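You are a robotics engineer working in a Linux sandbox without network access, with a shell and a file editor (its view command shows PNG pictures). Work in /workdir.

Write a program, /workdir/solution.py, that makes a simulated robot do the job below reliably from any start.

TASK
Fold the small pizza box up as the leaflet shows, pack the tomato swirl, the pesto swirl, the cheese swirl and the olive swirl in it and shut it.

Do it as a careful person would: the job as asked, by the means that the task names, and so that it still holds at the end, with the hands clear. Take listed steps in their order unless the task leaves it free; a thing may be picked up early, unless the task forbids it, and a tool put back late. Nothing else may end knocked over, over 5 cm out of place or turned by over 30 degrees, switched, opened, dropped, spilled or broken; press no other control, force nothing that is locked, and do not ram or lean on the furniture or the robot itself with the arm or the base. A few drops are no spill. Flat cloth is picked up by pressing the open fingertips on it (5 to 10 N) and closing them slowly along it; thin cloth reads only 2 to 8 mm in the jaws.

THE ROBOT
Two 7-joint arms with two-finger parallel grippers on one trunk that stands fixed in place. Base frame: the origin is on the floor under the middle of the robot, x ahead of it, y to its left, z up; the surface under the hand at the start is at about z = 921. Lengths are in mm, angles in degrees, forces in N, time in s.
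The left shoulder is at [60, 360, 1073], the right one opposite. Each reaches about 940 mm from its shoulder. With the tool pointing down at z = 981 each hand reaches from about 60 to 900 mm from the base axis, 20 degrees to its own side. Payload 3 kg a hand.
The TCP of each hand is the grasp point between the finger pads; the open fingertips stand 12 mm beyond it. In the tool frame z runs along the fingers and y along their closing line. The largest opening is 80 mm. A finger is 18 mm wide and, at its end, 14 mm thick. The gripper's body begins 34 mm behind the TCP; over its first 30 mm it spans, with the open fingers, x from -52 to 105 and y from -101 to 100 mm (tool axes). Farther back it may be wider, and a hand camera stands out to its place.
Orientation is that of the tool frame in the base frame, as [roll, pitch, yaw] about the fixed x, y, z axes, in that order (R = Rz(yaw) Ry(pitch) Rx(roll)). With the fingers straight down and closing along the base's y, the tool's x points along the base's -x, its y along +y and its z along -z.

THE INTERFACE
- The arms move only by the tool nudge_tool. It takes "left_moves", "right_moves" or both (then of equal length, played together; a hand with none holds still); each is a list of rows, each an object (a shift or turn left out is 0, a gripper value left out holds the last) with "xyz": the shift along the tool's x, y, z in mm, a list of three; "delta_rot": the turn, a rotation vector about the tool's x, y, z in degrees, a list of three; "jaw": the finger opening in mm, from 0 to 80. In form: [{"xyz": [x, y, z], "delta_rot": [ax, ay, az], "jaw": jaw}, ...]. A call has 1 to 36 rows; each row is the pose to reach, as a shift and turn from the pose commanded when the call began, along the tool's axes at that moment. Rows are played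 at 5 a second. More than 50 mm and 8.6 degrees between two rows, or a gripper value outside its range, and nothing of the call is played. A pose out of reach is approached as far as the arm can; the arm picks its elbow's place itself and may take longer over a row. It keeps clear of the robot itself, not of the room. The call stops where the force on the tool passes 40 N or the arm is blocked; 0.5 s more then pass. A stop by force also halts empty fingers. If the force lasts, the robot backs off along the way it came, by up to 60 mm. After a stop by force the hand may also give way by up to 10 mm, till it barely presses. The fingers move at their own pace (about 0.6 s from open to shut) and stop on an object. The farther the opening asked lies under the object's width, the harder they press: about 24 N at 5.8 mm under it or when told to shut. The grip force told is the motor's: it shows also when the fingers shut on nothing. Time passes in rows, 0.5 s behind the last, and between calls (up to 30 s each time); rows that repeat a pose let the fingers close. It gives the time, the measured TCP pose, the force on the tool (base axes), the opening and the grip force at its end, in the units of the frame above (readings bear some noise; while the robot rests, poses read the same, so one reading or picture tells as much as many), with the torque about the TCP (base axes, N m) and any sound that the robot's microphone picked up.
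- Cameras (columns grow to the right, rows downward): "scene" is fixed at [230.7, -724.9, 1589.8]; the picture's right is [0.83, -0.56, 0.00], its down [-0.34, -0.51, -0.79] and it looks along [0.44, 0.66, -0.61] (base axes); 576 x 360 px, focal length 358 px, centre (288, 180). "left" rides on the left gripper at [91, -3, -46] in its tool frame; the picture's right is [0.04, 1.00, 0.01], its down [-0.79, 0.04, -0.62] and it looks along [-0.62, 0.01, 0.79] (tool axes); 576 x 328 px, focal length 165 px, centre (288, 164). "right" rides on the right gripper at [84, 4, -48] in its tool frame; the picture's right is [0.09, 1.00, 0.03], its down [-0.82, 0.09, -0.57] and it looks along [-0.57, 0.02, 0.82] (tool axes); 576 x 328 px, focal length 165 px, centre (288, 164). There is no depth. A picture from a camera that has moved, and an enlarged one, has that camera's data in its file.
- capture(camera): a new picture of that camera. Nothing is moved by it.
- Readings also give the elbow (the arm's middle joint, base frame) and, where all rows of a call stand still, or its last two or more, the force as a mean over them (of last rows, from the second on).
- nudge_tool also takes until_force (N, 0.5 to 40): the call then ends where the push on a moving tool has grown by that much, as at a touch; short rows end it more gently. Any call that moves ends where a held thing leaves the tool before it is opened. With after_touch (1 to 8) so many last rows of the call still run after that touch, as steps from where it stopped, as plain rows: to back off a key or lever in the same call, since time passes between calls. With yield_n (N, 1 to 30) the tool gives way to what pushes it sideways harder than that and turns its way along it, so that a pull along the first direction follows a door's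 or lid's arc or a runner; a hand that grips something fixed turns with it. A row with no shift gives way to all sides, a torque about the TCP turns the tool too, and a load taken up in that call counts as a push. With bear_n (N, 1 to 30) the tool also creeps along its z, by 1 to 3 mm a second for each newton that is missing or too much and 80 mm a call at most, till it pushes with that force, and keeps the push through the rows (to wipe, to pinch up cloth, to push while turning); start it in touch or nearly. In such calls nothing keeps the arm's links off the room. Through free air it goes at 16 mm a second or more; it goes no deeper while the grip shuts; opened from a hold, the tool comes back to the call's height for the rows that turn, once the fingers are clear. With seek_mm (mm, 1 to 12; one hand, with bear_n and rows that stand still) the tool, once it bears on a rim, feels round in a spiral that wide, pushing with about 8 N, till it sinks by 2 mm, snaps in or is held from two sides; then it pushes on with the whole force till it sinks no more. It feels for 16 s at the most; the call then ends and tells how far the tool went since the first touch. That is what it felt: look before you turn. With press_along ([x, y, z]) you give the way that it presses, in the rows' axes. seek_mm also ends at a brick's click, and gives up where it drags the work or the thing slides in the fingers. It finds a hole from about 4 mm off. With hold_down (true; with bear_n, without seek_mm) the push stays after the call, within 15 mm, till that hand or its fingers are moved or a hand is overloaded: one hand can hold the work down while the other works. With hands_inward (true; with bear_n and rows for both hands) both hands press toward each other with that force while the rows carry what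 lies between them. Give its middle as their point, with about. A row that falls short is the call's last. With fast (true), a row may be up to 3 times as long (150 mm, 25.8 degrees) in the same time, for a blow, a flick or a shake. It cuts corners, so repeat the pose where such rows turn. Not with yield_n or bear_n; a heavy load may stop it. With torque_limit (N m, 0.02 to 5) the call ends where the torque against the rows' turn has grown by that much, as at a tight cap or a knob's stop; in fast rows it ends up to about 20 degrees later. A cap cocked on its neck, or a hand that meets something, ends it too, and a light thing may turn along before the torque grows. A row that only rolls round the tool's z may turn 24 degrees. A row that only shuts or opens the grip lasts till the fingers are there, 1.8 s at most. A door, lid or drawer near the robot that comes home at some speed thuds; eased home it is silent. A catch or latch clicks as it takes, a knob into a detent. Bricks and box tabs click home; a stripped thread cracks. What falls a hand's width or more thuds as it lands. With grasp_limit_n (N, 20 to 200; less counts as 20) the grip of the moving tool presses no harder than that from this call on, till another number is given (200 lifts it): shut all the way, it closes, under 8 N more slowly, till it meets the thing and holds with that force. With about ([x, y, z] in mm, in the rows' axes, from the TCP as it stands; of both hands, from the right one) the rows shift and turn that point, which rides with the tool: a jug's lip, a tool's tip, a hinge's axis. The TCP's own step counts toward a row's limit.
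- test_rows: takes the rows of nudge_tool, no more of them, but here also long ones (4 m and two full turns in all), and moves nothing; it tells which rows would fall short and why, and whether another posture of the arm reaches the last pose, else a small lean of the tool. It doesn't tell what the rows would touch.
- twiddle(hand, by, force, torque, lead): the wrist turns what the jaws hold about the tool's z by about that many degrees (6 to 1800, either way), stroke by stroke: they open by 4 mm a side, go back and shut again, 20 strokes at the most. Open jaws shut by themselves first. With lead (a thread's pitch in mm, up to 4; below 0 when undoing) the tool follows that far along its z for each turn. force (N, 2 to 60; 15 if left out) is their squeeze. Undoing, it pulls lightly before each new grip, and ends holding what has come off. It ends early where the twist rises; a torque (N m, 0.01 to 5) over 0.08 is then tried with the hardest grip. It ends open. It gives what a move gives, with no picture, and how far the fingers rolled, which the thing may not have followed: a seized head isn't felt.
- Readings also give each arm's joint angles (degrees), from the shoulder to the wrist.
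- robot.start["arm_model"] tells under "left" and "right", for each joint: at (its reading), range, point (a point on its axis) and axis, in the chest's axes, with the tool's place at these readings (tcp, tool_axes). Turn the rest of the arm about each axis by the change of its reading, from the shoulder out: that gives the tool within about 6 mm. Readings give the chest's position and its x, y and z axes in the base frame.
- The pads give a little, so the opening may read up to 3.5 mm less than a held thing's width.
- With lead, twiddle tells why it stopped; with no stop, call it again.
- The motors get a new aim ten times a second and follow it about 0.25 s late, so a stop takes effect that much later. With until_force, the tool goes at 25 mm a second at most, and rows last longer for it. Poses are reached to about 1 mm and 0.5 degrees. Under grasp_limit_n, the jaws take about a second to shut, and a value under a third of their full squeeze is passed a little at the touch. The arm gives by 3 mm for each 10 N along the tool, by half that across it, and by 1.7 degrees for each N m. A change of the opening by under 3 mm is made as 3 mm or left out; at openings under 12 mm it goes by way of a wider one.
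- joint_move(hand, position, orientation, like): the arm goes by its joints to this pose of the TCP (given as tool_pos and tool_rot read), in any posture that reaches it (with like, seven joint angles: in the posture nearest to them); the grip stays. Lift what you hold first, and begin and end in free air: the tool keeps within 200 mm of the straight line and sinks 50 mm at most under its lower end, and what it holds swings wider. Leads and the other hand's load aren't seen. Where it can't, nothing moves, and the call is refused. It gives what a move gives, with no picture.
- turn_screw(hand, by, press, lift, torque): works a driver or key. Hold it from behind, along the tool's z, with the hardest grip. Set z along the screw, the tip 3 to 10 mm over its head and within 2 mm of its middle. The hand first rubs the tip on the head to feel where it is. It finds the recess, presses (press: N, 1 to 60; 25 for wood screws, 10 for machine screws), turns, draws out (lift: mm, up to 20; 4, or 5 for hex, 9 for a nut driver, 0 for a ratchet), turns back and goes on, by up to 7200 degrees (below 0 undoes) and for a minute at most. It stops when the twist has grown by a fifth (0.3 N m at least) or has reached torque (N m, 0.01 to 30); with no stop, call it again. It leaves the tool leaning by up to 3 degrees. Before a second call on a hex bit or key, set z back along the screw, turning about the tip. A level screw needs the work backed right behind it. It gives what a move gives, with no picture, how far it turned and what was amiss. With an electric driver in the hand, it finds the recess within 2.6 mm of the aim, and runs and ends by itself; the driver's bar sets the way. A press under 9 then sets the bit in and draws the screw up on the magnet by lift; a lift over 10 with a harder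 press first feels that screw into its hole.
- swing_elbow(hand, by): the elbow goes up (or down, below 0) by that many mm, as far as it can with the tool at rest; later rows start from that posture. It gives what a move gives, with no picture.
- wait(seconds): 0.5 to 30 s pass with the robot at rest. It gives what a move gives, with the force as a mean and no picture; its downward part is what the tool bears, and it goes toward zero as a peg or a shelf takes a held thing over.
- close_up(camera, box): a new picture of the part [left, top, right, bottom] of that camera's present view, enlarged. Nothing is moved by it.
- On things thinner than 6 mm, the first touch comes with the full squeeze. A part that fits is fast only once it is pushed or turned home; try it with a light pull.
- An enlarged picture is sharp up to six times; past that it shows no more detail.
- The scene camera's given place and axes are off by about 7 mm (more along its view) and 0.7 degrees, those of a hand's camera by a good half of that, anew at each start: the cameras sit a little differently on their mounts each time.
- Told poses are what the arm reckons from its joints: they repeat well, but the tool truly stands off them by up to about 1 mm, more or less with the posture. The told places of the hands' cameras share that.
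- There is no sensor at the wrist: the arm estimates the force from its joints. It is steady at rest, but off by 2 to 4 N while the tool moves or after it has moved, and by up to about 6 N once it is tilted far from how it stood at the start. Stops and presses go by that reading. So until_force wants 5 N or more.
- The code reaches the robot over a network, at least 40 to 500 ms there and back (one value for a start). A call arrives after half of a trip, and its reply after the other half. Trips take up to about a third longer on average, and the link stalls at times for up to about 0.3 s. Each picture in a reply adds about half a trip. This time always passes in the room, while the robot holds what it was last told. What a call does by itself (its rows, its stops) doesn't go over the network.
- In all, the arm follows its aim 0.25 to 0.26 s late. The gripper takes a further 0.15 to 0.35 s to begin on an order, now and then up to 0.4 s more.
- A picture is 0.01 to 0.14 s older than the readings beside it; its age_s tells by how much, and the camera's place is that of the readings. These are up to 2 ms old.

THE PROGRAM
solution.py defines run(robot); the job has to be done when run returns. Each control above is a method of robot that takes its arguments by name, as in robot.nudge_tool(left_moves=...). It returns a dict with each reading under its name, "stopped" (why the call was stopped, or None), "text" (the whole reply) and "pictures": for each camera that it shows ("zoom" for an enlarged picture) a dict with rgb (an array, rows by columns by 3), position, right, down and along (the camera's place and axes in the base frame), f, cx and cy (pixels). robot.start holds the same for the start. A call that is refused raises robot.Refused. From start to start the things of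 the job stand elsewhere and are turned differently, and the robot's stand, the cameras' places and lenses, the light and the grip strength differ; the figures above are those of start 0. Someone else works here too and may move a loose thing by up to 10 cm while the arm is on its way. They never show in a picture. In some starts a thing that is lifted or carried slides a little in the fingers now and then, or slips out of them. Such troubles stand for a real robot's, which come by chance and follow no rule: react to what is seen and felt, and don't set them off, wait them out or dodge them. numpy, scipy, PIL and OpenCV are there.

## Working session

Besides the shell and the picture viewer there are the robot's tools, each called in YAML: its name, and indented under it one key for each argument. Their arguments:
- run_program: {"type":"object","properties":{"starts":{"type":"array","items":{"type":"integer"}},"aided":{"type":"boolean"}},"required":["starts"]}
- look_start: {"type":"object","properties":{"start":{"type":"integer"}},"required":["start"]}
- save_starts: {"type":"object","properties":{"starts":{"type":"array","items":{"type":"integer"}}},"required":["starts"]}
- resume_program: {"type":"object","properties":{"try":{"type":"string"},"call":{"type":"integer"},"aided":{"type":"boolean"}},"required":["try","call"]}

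Start 0 reads:
time_s: 0.0
left_tool_pos: [518.1, 314.6, 1158.7]
left_tool_rot: [180.0, 0.1, -180.0]
left_force: [0.0, 0.0, 0.0]
left_moment: [0.0, 0.0, 0.0]
left_opening: 80.0
left_gripper_force: 0.0
left_joint angles: [1.8, -18.1, 3.5, 125.0, 1.1, 72.9, 4.7]
left_elbow: [40.1, 356.0, 1398.9]
right_tool_pos: [479.2, -75.3, 1245.8]
right_tool_rot: [-180.0, 0.0, 180.0]
right_force: [0.0, 0.0, 0.0]
right_moment: [0.0, 0.0, 0.0]
right_opening: 80.0
right_gripper_force: 0.0
right_joint angles: [28.5, -9.4, 5.2, 103.5, 0.8, 85.9, 33.5]
right_elbow: [82.1, -340.0, 1397.9]
chest position: [0.1, 0.1, 1073.0]
chest axes: [[1.0, 0.0, 0.0], [0.0, 1.0, 0.0], [0.0, 0.0, 1.0]]
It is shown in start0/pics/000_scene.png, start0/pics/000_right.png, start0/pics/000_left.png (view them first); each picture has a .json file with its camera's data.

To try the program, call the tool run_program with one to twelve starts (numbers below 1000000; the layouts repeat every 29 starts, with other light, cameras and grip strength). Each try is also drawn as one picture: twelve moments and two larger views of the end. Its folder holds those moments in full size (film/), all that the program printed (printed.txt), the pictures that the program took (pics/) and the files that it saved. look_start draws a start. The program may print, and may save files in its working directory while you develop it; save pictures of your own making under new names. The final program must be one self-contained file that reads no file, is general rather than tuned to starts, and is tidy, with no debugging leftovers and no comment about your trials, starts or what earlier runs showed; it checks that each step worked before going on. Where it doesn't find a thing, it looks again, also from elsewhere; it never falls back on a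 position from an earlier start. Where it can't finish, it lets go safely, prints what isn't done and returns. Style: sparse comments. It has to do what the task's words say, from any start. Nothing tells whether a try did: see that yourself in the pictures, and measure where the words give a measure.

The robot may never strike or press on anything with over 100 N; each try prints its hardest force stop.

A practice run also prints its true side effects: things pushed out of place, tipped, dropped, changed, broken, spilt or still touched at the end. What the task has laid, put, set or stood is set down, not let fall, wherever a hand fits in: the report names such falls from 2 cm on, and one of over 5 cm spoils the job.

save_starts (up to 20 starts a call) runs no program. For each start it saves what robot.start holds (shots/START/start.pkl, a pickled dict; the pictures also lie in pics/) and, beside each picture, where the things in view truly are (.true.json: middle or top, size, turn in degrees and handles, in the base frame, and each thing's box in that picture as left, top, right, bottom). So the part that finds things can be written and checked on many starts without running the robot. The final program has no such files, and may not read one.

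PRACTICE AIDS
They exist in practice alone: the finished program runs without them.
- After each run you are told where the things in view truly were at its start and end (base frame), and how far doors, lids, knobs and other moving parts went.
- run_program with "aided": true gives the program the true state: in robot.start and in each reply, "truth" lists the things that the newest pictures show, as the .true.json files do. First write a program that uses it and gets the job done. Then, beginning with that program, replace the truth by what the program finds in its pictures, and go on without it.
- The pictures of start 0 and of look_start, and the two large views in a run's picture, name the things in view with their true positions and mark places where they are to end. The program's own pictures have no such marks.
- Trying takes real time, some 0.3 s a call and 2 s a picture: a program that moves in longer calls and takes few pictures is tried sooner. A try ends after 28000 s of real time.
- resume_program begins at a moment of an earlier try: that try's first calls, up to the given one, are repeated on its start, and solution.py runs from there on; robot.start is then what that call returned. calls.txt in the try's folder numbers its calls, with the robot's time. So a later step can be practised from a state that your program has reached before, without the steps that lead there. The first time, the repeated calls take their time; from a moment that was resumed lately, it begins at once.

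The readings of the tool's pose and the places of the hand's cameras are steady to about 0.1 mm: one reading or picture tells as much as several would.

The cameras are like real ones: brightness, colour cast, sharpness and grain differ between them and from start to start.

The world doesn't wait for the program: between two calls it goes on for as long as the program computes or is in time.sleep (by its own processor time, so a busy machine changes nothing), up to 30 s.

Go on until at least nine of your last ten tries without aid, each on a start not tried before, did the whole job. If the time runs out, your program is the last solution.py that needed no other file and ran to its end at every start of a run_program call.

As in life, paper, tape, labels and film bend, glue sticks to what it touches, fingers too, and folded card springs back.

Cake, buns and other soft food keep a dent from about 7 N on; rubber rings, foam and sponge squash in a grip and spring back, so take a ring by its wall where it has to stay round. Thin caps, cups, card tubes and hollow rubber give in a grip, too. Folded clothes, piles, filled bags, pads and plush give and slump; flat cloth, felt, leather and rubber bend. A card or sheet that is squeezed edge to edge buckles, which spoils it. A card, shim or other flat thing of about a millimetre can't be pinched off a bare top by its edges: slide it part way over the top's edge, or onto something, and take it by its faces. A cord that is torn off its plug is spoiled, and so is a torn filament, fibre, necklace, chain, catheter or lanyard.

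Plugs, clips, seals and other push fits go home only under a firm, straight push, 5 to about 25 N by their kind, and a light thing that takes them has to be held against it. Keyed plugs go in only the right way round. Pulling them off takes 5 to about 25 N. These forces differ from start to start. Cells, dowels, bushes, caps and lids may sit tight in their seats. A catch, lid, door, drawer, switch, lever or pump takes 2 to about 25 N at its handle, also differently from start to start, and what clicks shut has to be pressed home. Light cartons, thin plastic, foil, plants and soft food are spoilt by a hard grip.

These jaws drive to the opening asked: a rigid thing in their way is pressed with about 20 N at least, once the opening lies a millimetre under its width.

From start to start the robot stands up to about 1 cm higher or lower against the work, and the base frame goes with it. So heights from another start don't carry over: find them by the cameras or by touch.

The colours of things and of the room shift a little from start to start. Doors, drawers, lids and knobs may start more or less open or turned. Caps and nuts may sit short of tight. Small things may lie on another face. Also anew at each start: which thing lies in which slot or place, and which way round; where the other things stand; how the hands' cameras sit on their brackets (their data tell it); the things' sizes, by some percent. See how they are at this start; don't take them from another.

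```bash
cd /workdir; ls -laR . | head -50; cat start0/pics/*.json; nproc; free -g; python3 -c "import cv2, numpy, scipy; print(cv2.__version__, numpy.__version__, scipy.__version__)"
```

```text
.:
total 16
drwxr-xr-x  4 agent agent 4096 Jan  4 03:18 .
drwxr-xr-x 22 root  root  4096 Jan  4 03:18 ..
drwxr-xr-x  2 agent agent 4096 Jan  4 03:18 pics
drwxr-xr-x  3 agent agent 4096 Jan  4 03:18 start0

./pics:
total 8
drwxr-xr-x 2 agent agent 4096 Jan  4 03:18 .
drwxr-xr-x 4 agent agent 4096 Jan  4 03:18 ..

./start0:
total 12
drwxr-xr-x 3 agent agent 4096 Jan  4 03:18 .
drwxr-xr-x 4 agent agent 4096 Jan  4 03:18 ..
drwxr-xr-x 2 agent agent 4096 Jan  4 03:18 pics

./start0/pics:
total 948
drwxr-xr-x 2 agent agent   4096 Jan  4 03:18 .
drwxr-xr-x 3 agent agent   4096 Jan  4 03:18 ..
-rw-r--r-- 1 agent agent    196 Jan  1  1970 000_left.json
-rw-r--r-- 1 agent agent 313328 Jan  1  1970 000_left.png
-rw-r--r-- 1 agent agent    194 Jan  1  1970 000_right.json
-rw-r--r-- 1 agent agent 301252 Jan  1  1970 000_right.png
-rw-r--r-- 1 agent agent    196 Jan  1  1970 000_scene.json
-rw-r--r-- 1 agent agent 329687 Jan  1  1970 000_scene.png
{"position": [427.4, 309.9, 1206.7], "right": [-0.0356, 0.9993, -0.0127], "down": [0.7851, 0.0358, 0.6183], "along": [0.6183, 0.012, -0.7859], "f": 164.9, "cx": 288.0, "cy": 164.0, "age_s": 0.038}{"position": [395.4, -70.7, 1293.4], "right": [-0.0861, 0.9957, -0.0341], "down": [0.8168, 0.0901, 0.57], "along": [0.5705, 0.0212, -0.821], "f": 165.4, "cx": 288.0, "cy": 164.0, "age_s": 0.032}{"position": [230.7, -724.9, 1589.8], "right": [0.8293, -0.5588, 0.0], "down": [-0.3427, -0.5087, -0.7898], "along": [0.4413, 0.655, -0.6134], "f": 357.8, "cx": 288.0, "cy": 180.0, "age_s": 0.028}2
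               total        used        free      shared  buff/cache   available
Mem:               3           0           3           0           0           3
Swap:              0           0           0
4.12.0 2.3.5 1.16.1
```

View /workdir/start0/pics/000_scene.png

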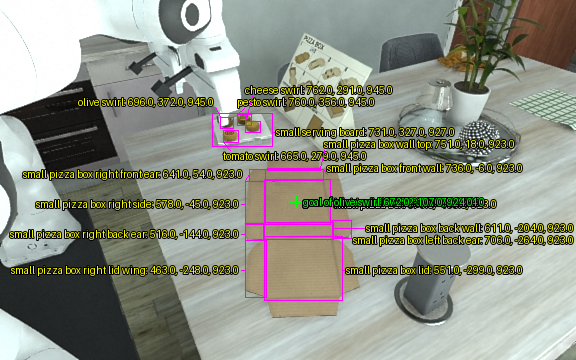

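View /workdir/start0/pics/000_right.png

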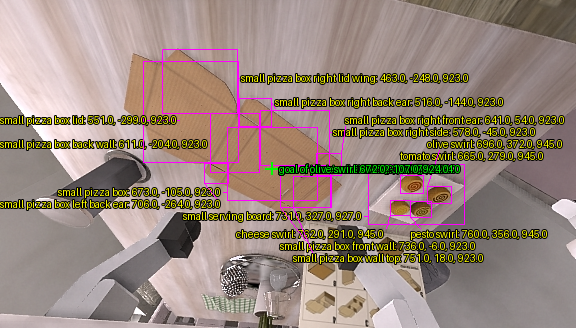

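View /workdir/start0/pics/000_left.png

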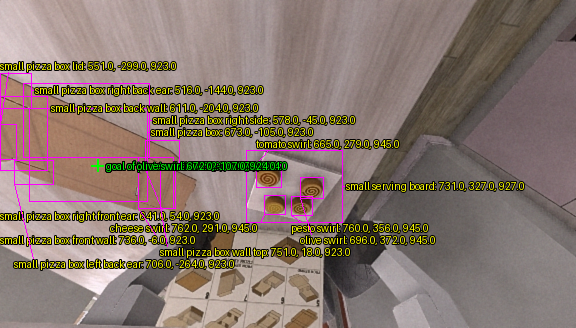

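save_starts:
  starts: [0,1,2,3,4,5,6,7,8,9,10,11,12,13,14,15,16,17,18,19]

```text
shots/0: start.pkl, pics/000_scene.true.json, pics/000_right.true.json, pics/000_left.true.json
shots/1: start.pkl, pics/000_scene.true.json, pics/000_right.true.json, pics/000_left.true.json
shots/2: start.pkl, pics/000_scene.true.json, pics/000_right.true.json, pics/000_left.true.json
shots/3: start.pkl, pics/000_scene.true.json, pics/000_right.true.json, pics/000_left.true.json
shots/4: start.pkl, pics/000_scene.true.json, pics/000_right.true.json, pics/000_left.true.json
shots/5: start.pkl, pics/000_scene.true.json, pics/000_right.true.json, pics/000_left.true.json
shots/6: start.pkl, pics/000_scene.true.json, pics/000_right.true.json, pics/000_left.true.json
shots/7: start.pkl, pics/000_scene.true.json, pics/000_right.true.json, pics/000_left.true.json
shots/8: start.pkl, pics/000_scene.true.json, pics/000_right.true.json, pics/000_left.true.json
shots/9: start.pkl, pics/000_scene.true.json, pics/000_right.true.json, pics/000_left.true.json
shots/10: start.pkl, pics/000_scene.true.json, pics/000_right.true.json, pics/000_left.true.json
shots/11: start.pkl, pics/000_scene.true.json, pics/000_right.true.json, pics/000_left.true.json
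shots/12: start.pkl, pics/000_scene.true.json, pics/000_right.true.json, pics/000_left.true.json
shots/13: start.pkl, pics/000_scene.true.json, pics/000_right.true.json, pics/000_left.true.json
shots/14: start.pkl, pics/000_scene.true.json, pics/000_right.true.json, pics/000_left.true.json
shots/15: start.pkl, pics/000_scene.true.json, pics/000_right.true.json, pics/000_left.true.json
shots/16: start.pkl, pics/000_scene.true.json, pics/000_right.true.json, pics/000_left.true.json
shots/17: start.pkl, pics/000_scene.true.json, pics/000_right.true.json, pics/000_left.true.json
shots/18: start.pkl, pics/000_scene.true.json, pics/000_right.true.json, pics/000_left.true.json
shots/19: start.pkl, pics/000_scene.true.json, pics/000_right.true.json, pics/000_left.true.json
```

save_starts:
  starts: [20,21,22,23,24,25,26,27,28]

```text
shots/20: start.pkl, pics/000_scene.true.json, pics/000_right.true.json, pics/000_left.true.json
shots/21: start.pkl, pics/000_scene.true.json, pics/000_right.true.json, pics/000_left.true.json
shots/22: start.pkl, pics/000_scene.true.json, pics/000_right.true.json, pics/000_left.true.json
shots/23: start.pkl, pics/000_scene.true.json, pics/000_right.true.json, pics/000_left.true.json
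shots/24: start.pkl, pics/000_scene.true.json, pics/000_right.true.json, pics/000_left.true.json
shots/25: start.pkl, pics/000_scene.true.json, pics/000_right.true.json, pics/000_left.true.json
shots/26: start.pkl, pics/000_scene.true.json, pics/000_right.true.json, pics/000_left.true.json
shots/27: start.pkl, pics/000_scene.true.json, pics/000_right.true.json, pics/000_left.true.json
shots/28: start.pkl, pics/000_scene.true.json, pics/000_right.true.json, pics/000_left.true.json
```

```bash
cd /workdir; ls shots/0 shots/0/pics; python3 -c "
import json
for c in ['scene','left','right']:
    d=json.load(open(f'shots/0/pics/000_{c}.true.json'))
    print(c, type(d))
    for t in (d if isinstance(d,list) else d.items()): print(t)
"
python3 -c "
import pickle
d=pickle.load(open('shots/0/start.pkl','rb'))
for k,v in d.items():
    if k!='pictures': print(k,':',v)
print({k:list(v.keys()) for k,v in d['pictures'].items()})
"
```

```text
shots/0:
pics
start.pkl

shots/0/pics:
000_left.json
000_left.png
000_left.true.json
000_right.json
000_right.png
000_right.true.json
000_scene.json
000_scene.png
000_scene.true.json
scene <class 'dict'>
('time_s', 0.0)
('things', [{'name': 'small pizza box', 'centre': [673.0, -105.0, 923.0], 'size': [173.0, 183.0, 3.0], 'yaw': 148.0, 'tilt': 0, 'foot_top_z': [921.0, 924.0], 'box': [264, 179, 330, 224]}, {'name': 'tomato swirl', 'centre': [665.0, 279.0, 945.0], 'size': [51.0, 51.0, 23.0], 'yaw': -73.0, 'tilt': 0, 'foot_top_z': [934.0, 956.0], 'box': [223, 130, 238, 142]}, {'name': 'small pizza box inside', 'top': [672.0, -107.0, 924.0], 'size': [146.0, 146.0], 'yaw': 148.0}, {'name': 'pesto swirl', 'centre': [760.0, 356.0, 945.0], 'size': [51.0, 51.0, 23.0], 'yaw': 73.0, 'tilt': 0, 'foot_top_z': [934.0, 956.0], 'box': [237, 114, 251, 125]}, {'name':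 'cheese swirl', 'centre': [762.0, 291.0, 945.0], 'size': [51.0, 51.0, 23.0], 'yaw': -5.0, 'tilt': 0, 'foot_top_z': [934.0, 956.0], 'box': [245, 121, 260, 132]}, {'name': 'olive swirl', 'centre': [696.0, 372.0, 945.0], 'size': [51.0, 51.0, 23.0], 'yaw': -161.0, 'tilt': 0, 'foot_top_z': [934.0, 956.0], 'box': [220, 117, 233, 128]}, {'name': 'small serving board', 'centre': [731.0, 327.0, 927.0], 'size': [176.0, 190.0, 13.0], 'yaw': 72.0, 'tilt': 0, 'foot_top_z': [921.0, 934.0], 'box': [212, 113, 272, 146]}, {'name': 'small pizza box right back ear', 'centre': [516.0, -144.0, 923.0], 'handles': [[508.0, -165.0, 923.0]], 'moves': 'turns', 'axis': [-0.85, 0.53, 0.0], 'pivot': [531.0, -120.0, 923.0], 'now': 0.0, 'shut_open': [90.0, 0.0], 'box': [245, 223, 263, 240]}, {'name': 'small pizza box right side', 'centre': [578.0, -45.0, 923.0], 'moves': 'turns', 'axis': [0.53, 0.85, 0.0], 'pivot': [600.0, -59.0, 923.0], 'now': 0.0, 'shut_open': [90.0, 0.0], 'box': [245, 181, 265, 224]}, {'name': 'small pizza box right lid wing', 'centre': [463.0, -248.0, 923.0], 'handles': [[444.0, -250.0, 923.0]], 'moves': 'turns', 'axis': [0.53, 0.85, 0.0], 'pivot': [482.0, -256.0, 923.0], 'now': 0.0, 'shut_open': [90.0, 0.0], 'box': [245, 240, 266, 297]}, {'name': 'small pizza box back wall', 'centre': [611.0, -204.0, 923.0], 'moves': 'turns', 'axis': [-0.85, 0.53, 0.0], 'pivot': [624.0, -183.0, 923.0], 'now': -0.0, 'shut_open': [90.0, 0.0], 'box': [264, 222, 333, 239]}, {'name': 'small pizza box right front ear', 'centre': [641.0, 54.0, 923.0], 'handles': [[657.0, 71.0, 923.0]], 'moves': 'turns', 'axis': [0.85, -0.53, 0.0], 'pivot': [625.0, 30.0, 923.0], 'now': -0.0, 'shut_open': [90.0, 0.0], 'box': [249, 169, 265, 181]}, {'name': 'small pizza box lid', 'centre': [551.0, -299.0, 923.0], 'moves':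 'turns', 'axis': [-0.85, 0.53, 0.0], 'pivot': [597.0, -226.0, 923.0], 'now': 0.0, 'shut_open': [90.0, 0.0], 'box': [264, 236, 342, 300]}, {'name': 'small pizza box front wall', 'centre': [736.0, -6.0, 923.0], 'moves': 'turns', 'axis': [0.85, -0.53, 0.0], 'pivot': [722.0, -28.0, 923.0], 'now': -0.0, 'shut_open': [90.0, 0.0], 'box': [265, 169, 323, 180]}, {'name': 'small pizza box wall top', 'centre': [751.0, 18.0, 923.0], 'moves': 'turns', 'axis': [0.85, -0.53, 0.0], 'pivot': [749.0, 15.0, 923.0], 'now': -0.0, 'shut_open': [90.0, 0.0], 'box': [267, 168, 320, 170]}, {'name': 'small pizza box left back ear', 'centre': [706.0, -264.0, 923.0], 'handles': [[685.0, -277.0, 923.0]], 'moves': 'turns', 'axis': [-0.85, 0.53, 0.0], 'pivot': [722.0, -240.0, 923.0], 'now': 0.0, 'shut_open': [90.0, 0.0], 'box': [332, 220, 351, 238]}])
left <class 'dict'>
('time_s', 0.0)
('things', [{'name': 'small pizza box', 'centre': [673.0, -105.0, 923.0], 'size': [173.0, 183.0, 3.0], 'yaw': 148.0, 'tilt': 0, 'foot_top_z': [921.0, 924.0], 'box': [29, 108, 147, 201]}, {'name': 'tomato swirl', 'centre': [665.0, 279.0, 945.0], 'size': [51.0, 51.0, 23.0], 'yaw': -73.0, 'tilt': 0, 'foot_top_z': [934.0, 956.0], 'box': [256, 164, 281, 187]}, {'name': 'small pizza box inside', 'top': [672.0, -107.0, 924.0], 'size': [146.0, 146.0], 'yaw': 148.0}, {'name': 'pesto swirl', 'centre': [760.0, 356.0, 945.0], 'size': [51.0, 51.0, 23.0], 'yaw': 73.0, 'tilt': 0, 'foot_top_z': [934.0, 956.0], 'box': [291, 196, 312, 215]}, {'name': 'cheese swirl', 'centre': [762.0, 291.0, 945.0], 'size': [51.0, 51.0, 23.0], 'yaw': -5.0, 'tilt': 0, 'foot_top_z': [934.0, 956.0], 'box': [264, 195, 285, 214]}, {'name': 'olive swirl', 'centre': [696.0, 372.0, 945.0], 'size': [51.0, 51.0, 23.0], 'yaw': -161.0, 'tilt': 0, 'foot_top_z': [934.0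, 956.0], 'box': [300, 177, 323, 198]}, {'name': 'small serving board', 'centre': [731.0, 327.0, 927.0], 'size': [176.0, 190.0, 13.0], 'yaw': 72.0, 'tilt': 0, 'foot_top_z': [921.0, 934.0], 'box': [246, 150, 342, 222]}, {'name': 'small pizza box right back ear', 'centre': [516.0, -144.0, 923.0], 'handles': [[508.0, -165.0, 923.0]], 'moves': 'turns', 'axis': [-0.85, 0.53, 0.0], 'pivot': [531.0, -120.0, 923.0], 'now': 0.0, 'shut_open': [90.0, 0.0], 'box': [0, 73, 31, 108]}, {'name': 'small pizza box right side', 'centre': [578.0, -45.0, 923.0], 'moves': 'turns', 'axis': [0.53, 0.85, 0.0], 'pivot': [600.0, -59.0, 923.0], 'now': 0.0, 'shut_open': [90.0, 0.0], 'box': [23, 83, 149, 157]}, {'name': 'small pizza box right lid wing', 'centre': [463.0, -248.0, 923.0], 'handles': [[444.0, -250.0, 923.0]], 'moves': 'turns', 'axis': [0.53, 0.85, 0.0], 'pivot': [482.0, -256.0, 923.0], 'now': 0.0, 'shut_open': [90.0, 0.0]}, {'name': 'small pizza box back wall', 'centre': [611.0, -204.0, 923.0], 'moves': 'turns', 'axis': [-0.85, 0.53, 0.0], 'pivot': [624.0, -183.0, 923.0], 'now': -0.0, 'shut_open': [90.0, 0.0], 'box': [0, 96, 47, 170]}, {'name': 'small pizza box right front ear', 'centre': [641.0, 54.0, 923.0], 'handles': [[657.0, 71.0, 923.0]], 'moves': 'turns', 'axis': [0.85, -0.53, 0.0], 'pivot': [625.0, 30.0, 923.0], 'now': -0.0, 'shut_open': [90.0, 0.0], 'box': [145, 140, 179, 169]}, {'name': 'small pizza box lid', 'centre': [551.0, -299.0, 923.0], 'moves': 'turns', 'axis': [-0.85, 0.53, 0.0], 'pivot': [597.0, -226.0, 923.0], 'now': 0.0, 'shut_open': [90.0, 0.0], 'box': [0, 124, 16, 159]}, {'name': 'small pizza box front wall', 'centre': [736.0, -6.0, 923.0], 'moves': 'turns', 'axis': [0.85, -0.53, 0.0], 'pivot': [722.0, -28.0, 923.0], 'now': -0.0, 'shut_open': [90.0, 0.0], 'box': [138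, 157, 173, 208]}, {'name': 'small pizza box wall top', 'centre': [751.0, 18.0, 923.0], 'moves': 'turns', 'axis': [0.85, -0.53, 0.0], 'pivot': [749.0, 15.0, 923.0], 'now': -0.0, 'shut_open': [90.0, 0.0], 'box': [160, 169, 175, 208]}, {'name': 'small pizza box left back ear', 'centre': [706.0, -264.0, 923.0], 'handles': [[685.0, -277.0, 923.0]], 'moves': 'turns', 'axis': [-0.85, 0.53, 0.0], 'pivot': [722.0, -240.0, 923.0], 'now': 0.0, 'shut_open': [90.0, 0.0], 'box': [14, 160, 53, 184]}])
right <class 'dict'>
('time_s', 0.0)
('things', [{'name': 'small pizza box', 'centre': [673.0, -105.0, 923.0], 'size': [173.0, 183.0, 3.0], 'yaw': 148.0, 'tilt': 0, 'foot_top_z': [921.0, 924.0], 'box': [227, 127, 317, 200]}, {'name': 'tomato swirl', 'centre': [665.0, 279.0, 945.0], 'size': [51.0, 51.0, 23.0], 'yaw': -73.0, 'tilt': 0, 'foot_top_z': [934.0, 956.0], 'box': [400, 175, 423, 193]}, {'name': 'small pizza box inside', 'top': [672.0, -107.0, 924.0], 'size': [146.0, 146.0], 'yaw': 148.0}, {'name': 'pesto swirl', 'centre': [760.0, 356.0, 945.0], 'size': [51.0, 51.0, 23.0], 'yaw': 73.0, 'tilt': 0, 'foot_top_z': [934.0, 956.0], 'box': [410, 201, 431, 217]}, {'name': 'cheese swirl', 'centre': [762.0, 291.0, 945.0], 'size': [51.0, 51.0, 23.0], 'yaw': -5.0, 'tilt': 0, 'foot_top_z': [934.0, 956.0], 'box': [390, 200, 410, 215]}, {'name': 'olive swirl', 'centre': [696.0, 372.0, 945.0], 'size': [51.0, 51.0, 23.0], 'yaw': -161.0, 'tilt': 0, 'foot_top_z': [934.0, 956.0], 'box': [427, 186, 451, 203]}, {'name': 'small serving board', 'centre': [731.0, 327.0, 927.0], 'size': [176.0, 190.0, 13.0], 'yaw': 72.0, 'tilt': 0, 'foot_top_z': [921.0, 934.0], 'box': [368, 164, 464, 224]}, {'name': 'small pizza box right back ear', 'centre': [516.0, -144.0, 923.0], 'handles': [[508.0, -165.0, 923.0]], 'moves':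 'turns', 'axis': [-0.85, 0.53, 0.0], 'pivot': [531.0, -120.0, 923.0], 'now': 0.0, 'shut_open': [90.0, 0.0], 'box': [239, 98, 271, 126]}, {'name': 'small pizza box right side', 'centre': [578.0, -45.0, 923.0], 'moves': 'turns', 'axis': [0.53, 0.85, 0.0], 'pivot': [600.0, -59.0, 923.0], 'now': 0.0, 'shut_open': [90.0, 0.0], 'box': [260, 110, 329, 165]}, {'name': 'small pizza box right lid wing', 'centre': [463.0, -248.0, 923.0], 'handles': [[444.0, -250.0, 923.0]], 'moves': 'turns', 'axis': [0.53, 0.85, 0.0], 'pivot': [482.0, -256.0, 923.0], 'now': 0.0, 'shut_open': [90.0, 0.0], 'box': [162, 49, 237, 113]}, {'name': 'small pizza box back wall', 'centre': [611.0, -204.0, 923.0], 'moves': 'turns', 'axis': [-0.85, 0.53, 0.0], 'pivot': [624.0, -183.0, 923.0], 'now': -0.0, 'shut_open': [90.0, 0.0], 'box': [210, 113, 259, 172]}, {'name': 'small pizza box right front ear', 'centre': [641.0, 54.0, 923.0], 'handles': [[657.0, 71.0, 923.0]], 'moves': 'turns', 'axis': [0.85, -0.53, 0.0], 'pivot': [625.0, 30.0, 923.0], 'now': -0.0, 'shut_open': [90.0, 0.0], 'box': [316, 153, 341, 175]}, {'name': 'small pizza box lid', 'centre': [551.0, -299.0, 923.0], 'moves': 'turns', 'axis': [-0.85, 0.53, 0.0], 'pivot': [597.0, -226.0, 923.0], 'now': 0.0, 'shut_open': [90.0, 0.0], 'box': [143, 61, 238, 162]}, {'name': 'small pizza box front wall', 'centre': [736.0, -6.0, 923.0], 'moves': 'turns', 'axis': [0.85, -0.53, 0.0], 'pivot': [722.0, -28.0, 923.0], 'now': -0.0, 'shut_open': [90.0, 0.0], 'box': [280, 166, 330, 207]}, {'name': 'small pizza box wall top', 'centre': [751.0, 18.0, 923.0], 'moves': 'turns', 'axis': [0.85, -0.53, 0.0], 'pivot': [749.0, 15.0, 923.0], 'now': -0.0, 'shut_open': [90.0, 0.0], 'box': [293, 176, 331, 207]}, {'name': 'small pizza box left back ear', 'centre': [706.0, -264.0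, 923.0], 'handles': [[685.0, -277.0, 923.0]], 'moves': 'turns', 'axis': [-0.85, 0.53, 0.0], 'pivot': [722.0, -240.0, 923.0], 'now': 0.0, 'shut_open': [90.0, 0.0], 'box': [204, 163, 228, 183]}])
stopped : None
text : time_s: 0.0
left_tool_pos: [518.1, 314.6, 1158.7]
left_tool_rot: [180.0, 0.1, -180.0]
left_force: [0.0, 0.0, 0.0]
left_moment: [0.0, 0.0, 0.0]
left_opening: 80.0
left_gripper_force: 0.0
left_joint angles: [1.8, -18.1, 3.5, 125.0, 1.1, 72.9, 4.7]
left_elbow: [40.1, 356.0, 1398.9]
right_tool_pos: [479.2, -75.3, 1245.8]
right_tool_rot: [-180.0, 0.0, 180.0]
right_force: [0.0, 0.0, 0.0]
right_moment: [0.0, 0.0, 0.0]
right_opening: 80.0
right_gripper_force: 0.0
right_joint angles: [28.5, -9.4, 5.2, 103.5, 0.8, 85.9, 33.5]
right_elbow: [82.1, -340.0, 1397.9]
chest position: [0.1, 0.1, 1073.0]
chest axes: [[1.0, 0.0, 0.0], [0.0, 1.0, 0.0], [0.0, 0.0, 1.0]]
time_s : 0.0
left_tool_pos : [518.1, 314.6, 1158.7]
left_tool_rot : [180.0, 0.1, -180.0]
left_force : [0.0, 0.0, 0.0]
left_moment : [0.0, 0.0, 0.0]
left_opening : 80.0
left_gripper_force : 0.0
left_joint angles : [1.8, -18.1, 3.5, 125.0, 1.1, 72.9, 4.7]
left_elbow : [40.1, 356.0, 1398.9]
right_tool_pos : [479.2, -75.3, 1245.8]
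right_tool_rot : [-180.0, 0.0, 180.0]
right_force : [0.0, 0.0, 0.0]
right_moment : [0.0, 0.0, 0.0]
right_opening : 80.0
right_gripper_force : 0.0
right_joint angles : [28.5, -9.4, 5.2, 103.5, 0.8, 85.9, 33.5]
right_elbow : [82.1, -340.0, 1397.9]
chest position : [0.1, 0.1, 1073.0]
chest axes : [[1.0, 0.0, 0.0], [0.0, 1.0, 0.0], [0.0, 0.0, 1.0]]
arm_model : {'left': {'at': [1.78, -18.08, 3.45, 125.03, 1.07, 72.93, 4.7], 'range': [[-164.0, 164.0], [-99.0, 99.0], [-164.0, 164.0], [6.0, 174.0], [-164.0, 164.0], [-33.0, 179.0], [-209.0, 119.0]], 'point': [[60.0, 360.0, 0.0], [60.0, 360.0, 0.0], [-38.0, 363.0, 300.4], [40.1, 355.6, 326.0], [430.0, 321.7, 292.7], [430.0, 321.7, 292.7], [517.8, 314.5, 185.8]], 'axis': [[0.0, 0.0, -1.0], [0.031, 0.9995, 0.0], [0.3101, -0.0096, -0.9506], [0.0882, 0.9959, 0.0187], [-0.9531, 0.0789, 0.2921], [0.0828, 0.9966, 0.0008], [-0.0015, -0.0006, 1.0]], 'slides': [False, False, False, False, False, False, False], 'tcp': [518.0, 314.6, 85.8], 'tool_axes': [[-1.0, 0.0008, -0.0015], [0.0008, 1.0, 0.0006], [0.0015, 0.0006, -1.0]]}, 'right': {'at': [28.45, -9.45, 5.15, 103.52, 0.84, 85.89, 33.5], 'range': [[-164.0, 164.0], [-99.0, 99.0], [-164.0, 164.0], [6.0, 174.0], [-164.0, 164.0], [-33.0, 179.0], [-209.0, 119.0]], 'point': [[60.0, -360.0, 0.0], [60.0, -360.0, 0.0], [14.4, -384.7, 311.7], [82.1, -339.6, 325.2], [405.9, -124.0, 380.0], [405.9, -124.0, 380.0], [479.3, -75.5, 273.0]], 'axis': [[0.0, 0.0, 1.0], [-0.4765, 0.8792, 0.0], [-0.1443, -0.0782, 0.9864], [-0.5524, 0.8334, -0.0147], [0.832, 0.5502, -0.0716], [-0.5516, 0.8341, -0.0002], [0.0002, -0.0001, -1.0]], 'slides': [False, False, False, False, False, False, False], 'tcp': [479.3, -75.5, 173.0], 'tool_axes': [[-1.0, 0.0004, -0.0002], [0.0004, 1.0, -0.0001], [0.0002, -0.0001, -1.0]]}}
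{'scene': ['position', 'right', 'down', 'along', 'f', 'cx', 'cy', 'age_s', 'rgb'], 'right': ['position', 'right', 'down', 'along', 'f', 'cx', 'cy', 'age_s', 'rgb'], 'left': ['position', 'right', 'down', 'along', 'f', 'cx', 'cy', 'age_s', 'rgb']}
```

```bash
cd /workdir; mkdir -p tmp; cat > tmp/sum.py <<'E'
import json,pickle,numpy as np,cv2
ims=[]
for s in range(29):
    T={}
    for c in ['scene','left','right']:
        for t in json.load(open(f'shots/{s}/pics/000_{c}.true.json'))['things']:
            T[t['name']]=t
    b=T['small pizza box']; bd=T.get('small serving board',{})
    d=pickle.load(open(f'shots/{s}/start.pkl','rb'))
    print(s,b['centre'],b['size'],b['yaw'],'lid',T['small pizza box lid']['centre'][:2],'board',bd.get('centre'),bd.get('yaw'),bd.get('size'),T['tomato swirl']['size'],'L',d['left_tool_pos'],'R',d['right_tool_pos'],d['pictures']['scene']['position'], len(T))
    ims.append(cv2.putText(d['pictures']['scene']['rgb'][...,::-1].copy(),str(s),(5,30),0,1,(0,0,255),2))
ims.append(np.zeros_like(ims[0]))
for k in range(0,30,12):
    sub=ims[k:k+12]
    cv2.imwrite(f'tmp/scenes{k}.png',np.vstack([np.hstack(sub[i:i+3]) for i in range(0,len(sub),3)]))
E
python3 tmp/sum.py
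```

```text
0 [673.0, -105.0, 923.0] [173.0, 183.0, 3.0] 148.0 lid [551.0, -299.0] board [731.0, 327.0, 927.0] 72.0 [176.0, 190.0, 13.0] [51.0, 51.0, 23.0] L [518.1, 314.6, 1158.7] R [479.2, -75.3, 1245.8] [ 230.7 -724.9 1589.8] 16
1 [556.0, -290.0, 927.0] [173.0, 183.0, 3.0] -44.0 lid [716.0, -126.0] board [693.0, 294.0, 932.0] -153.0 [163.0, 203.0, 13.0] [50.0, 50.0, 25.0] L [496.9, 286.9, 1185.6] R [603.1, -276.5, 1248.3] [ 360.1  475.2 1862.8] 16Traceback (most recent call last):
  File "/workdir/tmp/sum.py", line 10, in <module>
    print(s,b['centre'],b['size'],b['yaw'],'lid',T['small pizza box lid']['centre'][:2],'board',bd.get('centre'),bd.get('yaw'),bd.get('size'),T['tomato swirl']['size'],'L',d['left_tool_pos'],'R',d['right_tool_pos'],d['pictures']['scene']['position'], len(T))
                                                 ~^^^^^^^^^^^^^^^^^^^^^^^
KeyError: 'small pizza box lid'
```

```bash
cd /workdir; sed -i "s/T\['small pizza box lid'\]\['centre'\]\[:2\]/T.get('small pizza box lid',{}).get('centre')/" tmp/sum.py; sed -i "s/T\['tomato swirl'\]\['size'\]/T.get('tomato swirl',{}).get('size')/" tmp/sum.py; python3 tmp/sum.py
```

```text
0 [673.0, -105.0, 923.0] [173.0, 183.0, 3.0] 148.0 lid [551.0, -299.0, 923.0] board [731.0, 327.0, 927.0] 72.0 [176.0, 190.0, 13.0] [51.0, 51.0, 23.0] L [518.1, 314.6, 1158.7] R [479.2, -75.3, 1245.8] [ 230.7 -724.9 1589.8] 16
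1 [556.0, -290.0, 927.0] [173.0, 183.0, 3.0] -44.0 lid [716.0, -126.0, 927.0] board [693.0, 294.0, 932.0] -153.0 [163.0, 203.0, 13.0] [50.0, 50.0, 25.0] L [496.9, 286.9, 1185.6] R [603.1, -276.5, 1248.3] [ 360.1  475.2 1862.8] 16
2 [541.0, -164.0, 921.0] [173.0, 183.0, 3.0] 60.0 lid None board [704.0, 200.0, 926.0] -56.0 [183.0, 214.0, 13.0] [49.0, 49.0, 25.0] L [514.0, 231.8, 1211.8] R [518.7, -136.6, 1217.1] [  77.  1009.3 1814.6] 16
3 [647.0, -19.0, 931.0] [173.0, 183.0, 3.0] -160.0 lid None board None None None [50.0, 50.0, 24.0] L [498.7, 363.3, 1245.7] R [550.5, -49.3, 1198.2] [ 150.9 -779.9 1975.6] 16
4 [611.0, -277.0, 923.0] [173.0, 183.0, 3.0] 41.0 lid None board None None None [49.0, 49.0, 24.0] L [545.3, 206.2, 1215.7] R [637.3, -246.5, 1162.6] [ 396.6  694.9 1555.9] 16
5 [695.0, 43.0, 934.0] [173.0, 183.0, 3.0] 124.0 lid [505.0, -85.0, 934.0] board [715.0, 374.0, 938.0] 135.0 [183.0, 186.0, 11.0] [53.0, 53.0, 24.0] L [451.1, 377.4, 1219.4] R [484.2, -30.1, 1269.1] [ 328.9  549.  1845.9] 16
6 [543.0, -342.0, 933.0] [173.0, 183.0, 3.0] -36.0 lid [678.0, -157.0, 933.0] board [581.0, 247.0, 938.0] 42.0 [174.0, 212.0, 13.0] [56.0, 56.0, 26.0] L [620.4, 317.2, 1202.9] R [562.1, -199.9, 1169.9] [ -30.7 -839.1 1276.2] 16
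7 [677.0, -73.0, 928.0] [173.0, 183.0, 3.0] 73.0 lid [458.0, -5.0, 928.0] board [654.0, 341.0, 932.0] 2.0 [160.0, 201.0, 11.0] [55.0, 55.0, 23.0] L [441.4, 371.8, 1243.2] R [553.6, -81.7, 1257.0] [ 401.2  322.5 1967. ] 16
8 [616.0, -24.0, 936.0] [173.0, 183.0, 3.0] 164.0 lid None board [707.0, 317.0, 940.0] 96.0 [177.0, 212.0, 12.0] [56.0, 56.0, 24.0] L [479.9, 344.9, 1189.5] R [582.7, -33.1, 1234.6] [ 266.2 -591.9 1659.9] 16
9 [717.0, -358.0, 933.0] [173.0, 183.0, 3.0] 29.0 lid [604.0, -159.0, 933.0] board [693.0, 153.0, 938.0] -75.0 [181.0, 215.0, 12.0] [51.0, 51.0, 22.0] L [497.4, 127.3, 1178.8] R [462.1, -234.7, 1266.6] [ 348.2  586.9 2136.2] 15
10 [602.0, -62.0, 928.0] [173.0, 183.0, 3.0] 116.0 lid [396.0, -164.0, 928.0] board [611.0, 283.0, 933.0] 75.0 [173.0, 213.0, 13.0] [53.0, 53.0, 25.0] L [418.1, 340.4, 1268.4] R [520.7, -44.7, 1268.5] [ 326.8  315.9 1964.9] 16
11 [706.0, -202.0, 921.0] [173.0, 183.0, 3.0] 121.0 lid [510.0, -320.0, 921.0] board None None None [52.0, 52.0, 23.0] L [465.4, 262.7, 1235.9] R [620.4, -154.5, 1165.2] [ 346.8  791.9 2079.9] 16
12 [530.0, -40.0, 927.0] [173.0, 183.0, 3.0] -134.0 lid [696.0, -198.0, 927.0] board [580.0, 320.0, 931.0] 180.0 [163.0, 215.0, 12.0] [55.0, 55.0, 24.0] L [459.8, 452.3, 1218.0] R [622.7, -93.0, 1200.8] [ 204.2    5.6 2002.3] 16
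13 [577.0, -152.0, 918.0] [173.0, 183.0, 3.0] -108.0 lid None board [602.0, 280.0, 922.0] -113.0 [170.0, 188.0, 11.0] [53.0, 53.0, 23.0] L [558.0, 368.1, 1188.1] R [556.3, -65.8, 1251.6] [ 399.9   97.3 2023.5] 16
14 [651.0, -29.0, 936.0] [173.0, 183.0, 3.0] 159.0 lid [568.0, -243.0, 936.0] board [629.0, 397.0, 941.0] 110.0 [160.0, 206.0, 13.0] [50.0, 50.0, 23.0] L [456.0, 382.0, 1236.7] R [533.1, -23.2, 1205.6] [   12.  -1296.7  1988.1] 16
15 [652.0, -166.0, 923.0] [173.0, 183.0, 3.0] 55.0 lid [465.0, -33.0, 923.0] board [643.0, 271.0, 928.0] -166.0 [181.0, 185.0, 13.0] [53.0, 53.0, 23.0] L [479.4, 382.5, 1229.9] R [517.2, -130.6, 1188.9] [ 576.9  708.1 1715. ] 16
16 [583.0, -303.0, 934.0] [173.0, 183.0, 3.0] -88.0 lid [812.0, -295.0, 934.0] board [719.0, 141.0, 938.0] -92.0 [161.0, 213.0, 13.0] [54.0, 54.0, 24.0] L [643.7, 244.2, 1218.5] R [626.7, -259.6, 1206.6] [ 312.2  662.5 1609.3] 16
17 [699.0, -216.0, 917.0] [173.0, 183.0, 3.0] 54.0 lid [512.0, -82.0, 917.0] board [635.0, 197.0, 921.0] 87.0 [181.0, 211.0, 11.0] [51.0, 51.0, 25.0] L [517.8, 236.8, 1249.7] R [595.0, -264.7, 1254.9] [ 129.5 -615.3 1601.2] 16
18 [477.0, -269.0, 927.0] [173.0, 183.0, 3.0] 83.0 lid None board [670.0, 275.0, 932.0] -126.0 [179.0, 198.0, 12.0] [55.0, 55.0, 23.0] L [539.7, 315.9, 1242.3] R [649.3, -176.3, 1164.3] [ 185.1 1082.8 1767.7] 16
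19 [497.0, -328.0, 931.0] [173.0, 183.0, 3.0] -103.0 lid None board [632.0, 88.0, 936.0] 128.0 [183.0, 210.0, 13.0] [52.0, 52.0, 26.0] L [551.4, 127.9, 1260.2] R [477.6, -300.5, 1244.1] [ 195.7 -930.3 2061.4] 16
20 [580.0, -243.0, 935.0] [173.0, 183.0, 3.0] 100.0 lid [354.0, -285.0, 935.0] board [624.0, 43.0, 940.0] 174.0 [173.0, 212.0, 12.0] [53.0, 53.0, 25.0] L [650.1, 222.3, 1170.8] R [546.3, -381.4, 1185.7] [ 438.9  -42.5 1981.1] 16
21 [759.0, -283.0, 936.0] [173.0, 183.0, 3.0] 41.0 lid [608.0, -111.0, 936.0] board [706.0, 264.0, 941.0] 158.0 [168.0, 212.0, 12.0] [50.0, 50.0, 22.0] L [535.3, 285.8, 1204.6] R [635.8, -195.8, 1233.7] [ 462.4  558.  1868.6] 16
22 [649.0, -150.0, 917.0] [173.0, 183.0, 3.0] 137.0 lid [493.0, -318.0, 917.0] board [623.0, 147.0, 921.0] -102.0 [157.0, 200.0, 12.0] [48.0, 48.0, 23.0] L [629.1, 280.8, 1187.3] R [518.2, -141.3, 1180.6] [ 244.5 -699.1 1676.8] 16
23 [641.0, -226.0, 918.0] [173.0, 183.0, 3.0] 49.0 lid [467.0, -77.0, 918.0] board None None None [53.0, 53.0, 25.0] L [488.8, 298.7, 1216.6] R [608.3, -115.1, 1187.9] [ 100.5  567.9 2088.3] 16
24 [736.0, 60.0, 931.0] [173.0, 183.0, 3.0] -178.0 lid None board [598.0, 394.0, 935.0] 94.0 [159.0, 199.0, 12.0] [53.0, 53.0, 25.0] L [497.0, 468.3, 1256.8] R [484.4, 19.1, 1248.6] [ 334.1 -661.9 1570.2] 14
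25 [739.0, -242.0, 924.0] [173.0, 183.0, 3.0] 27.0 lid [634.0, -39.0, 924.0] board [720.0, 280.0, 929.0] -110.0 [177.0, 202.0, 12.0] [51.0, 51.0, 22.0] L [577.0, 308.9, 1177.1] R [493.2, -166.5, 1179.8] [  20.2 1280.  1924.7] 16
26 [706.0, -223.0, 919.0] [173.0, 183.0, 3.0] 60.0 lid [506.0, -110.0, 919.0] board [785.0, 254.0, 923.0] -82.0 [159.0, 202.0, 11.0] [53.0, 53.0, 23.0] L [562.7, 324.1, 1165.1] R [503.6, -197.3, 1188.1] [ 630.   823.8 1586. ] 16
27 [618.0, -231.0, 929.0] [173.0, 183.0, 3.0] 122.0 lid None board [665.0, 307.0, 934.0] 153.0 [163.0, 213.0, 12.0] [55.0, 55.0, 25.0] L [581.6, 335.0, 1262.5] R [547.6, -73.0, 1205.1] [ 110.3  980.7 1748.5] 16
28 [542.0, -102.0, 923.0] [173.0, 183.0, 3.0] 106.0 lid None board None None None [54.0, 54.0, 25.0] L [485.7, 327.7, 1254.4] R [613.8, -87.7, 1216.0] [  11.3  977.4 1866.3] 16
```

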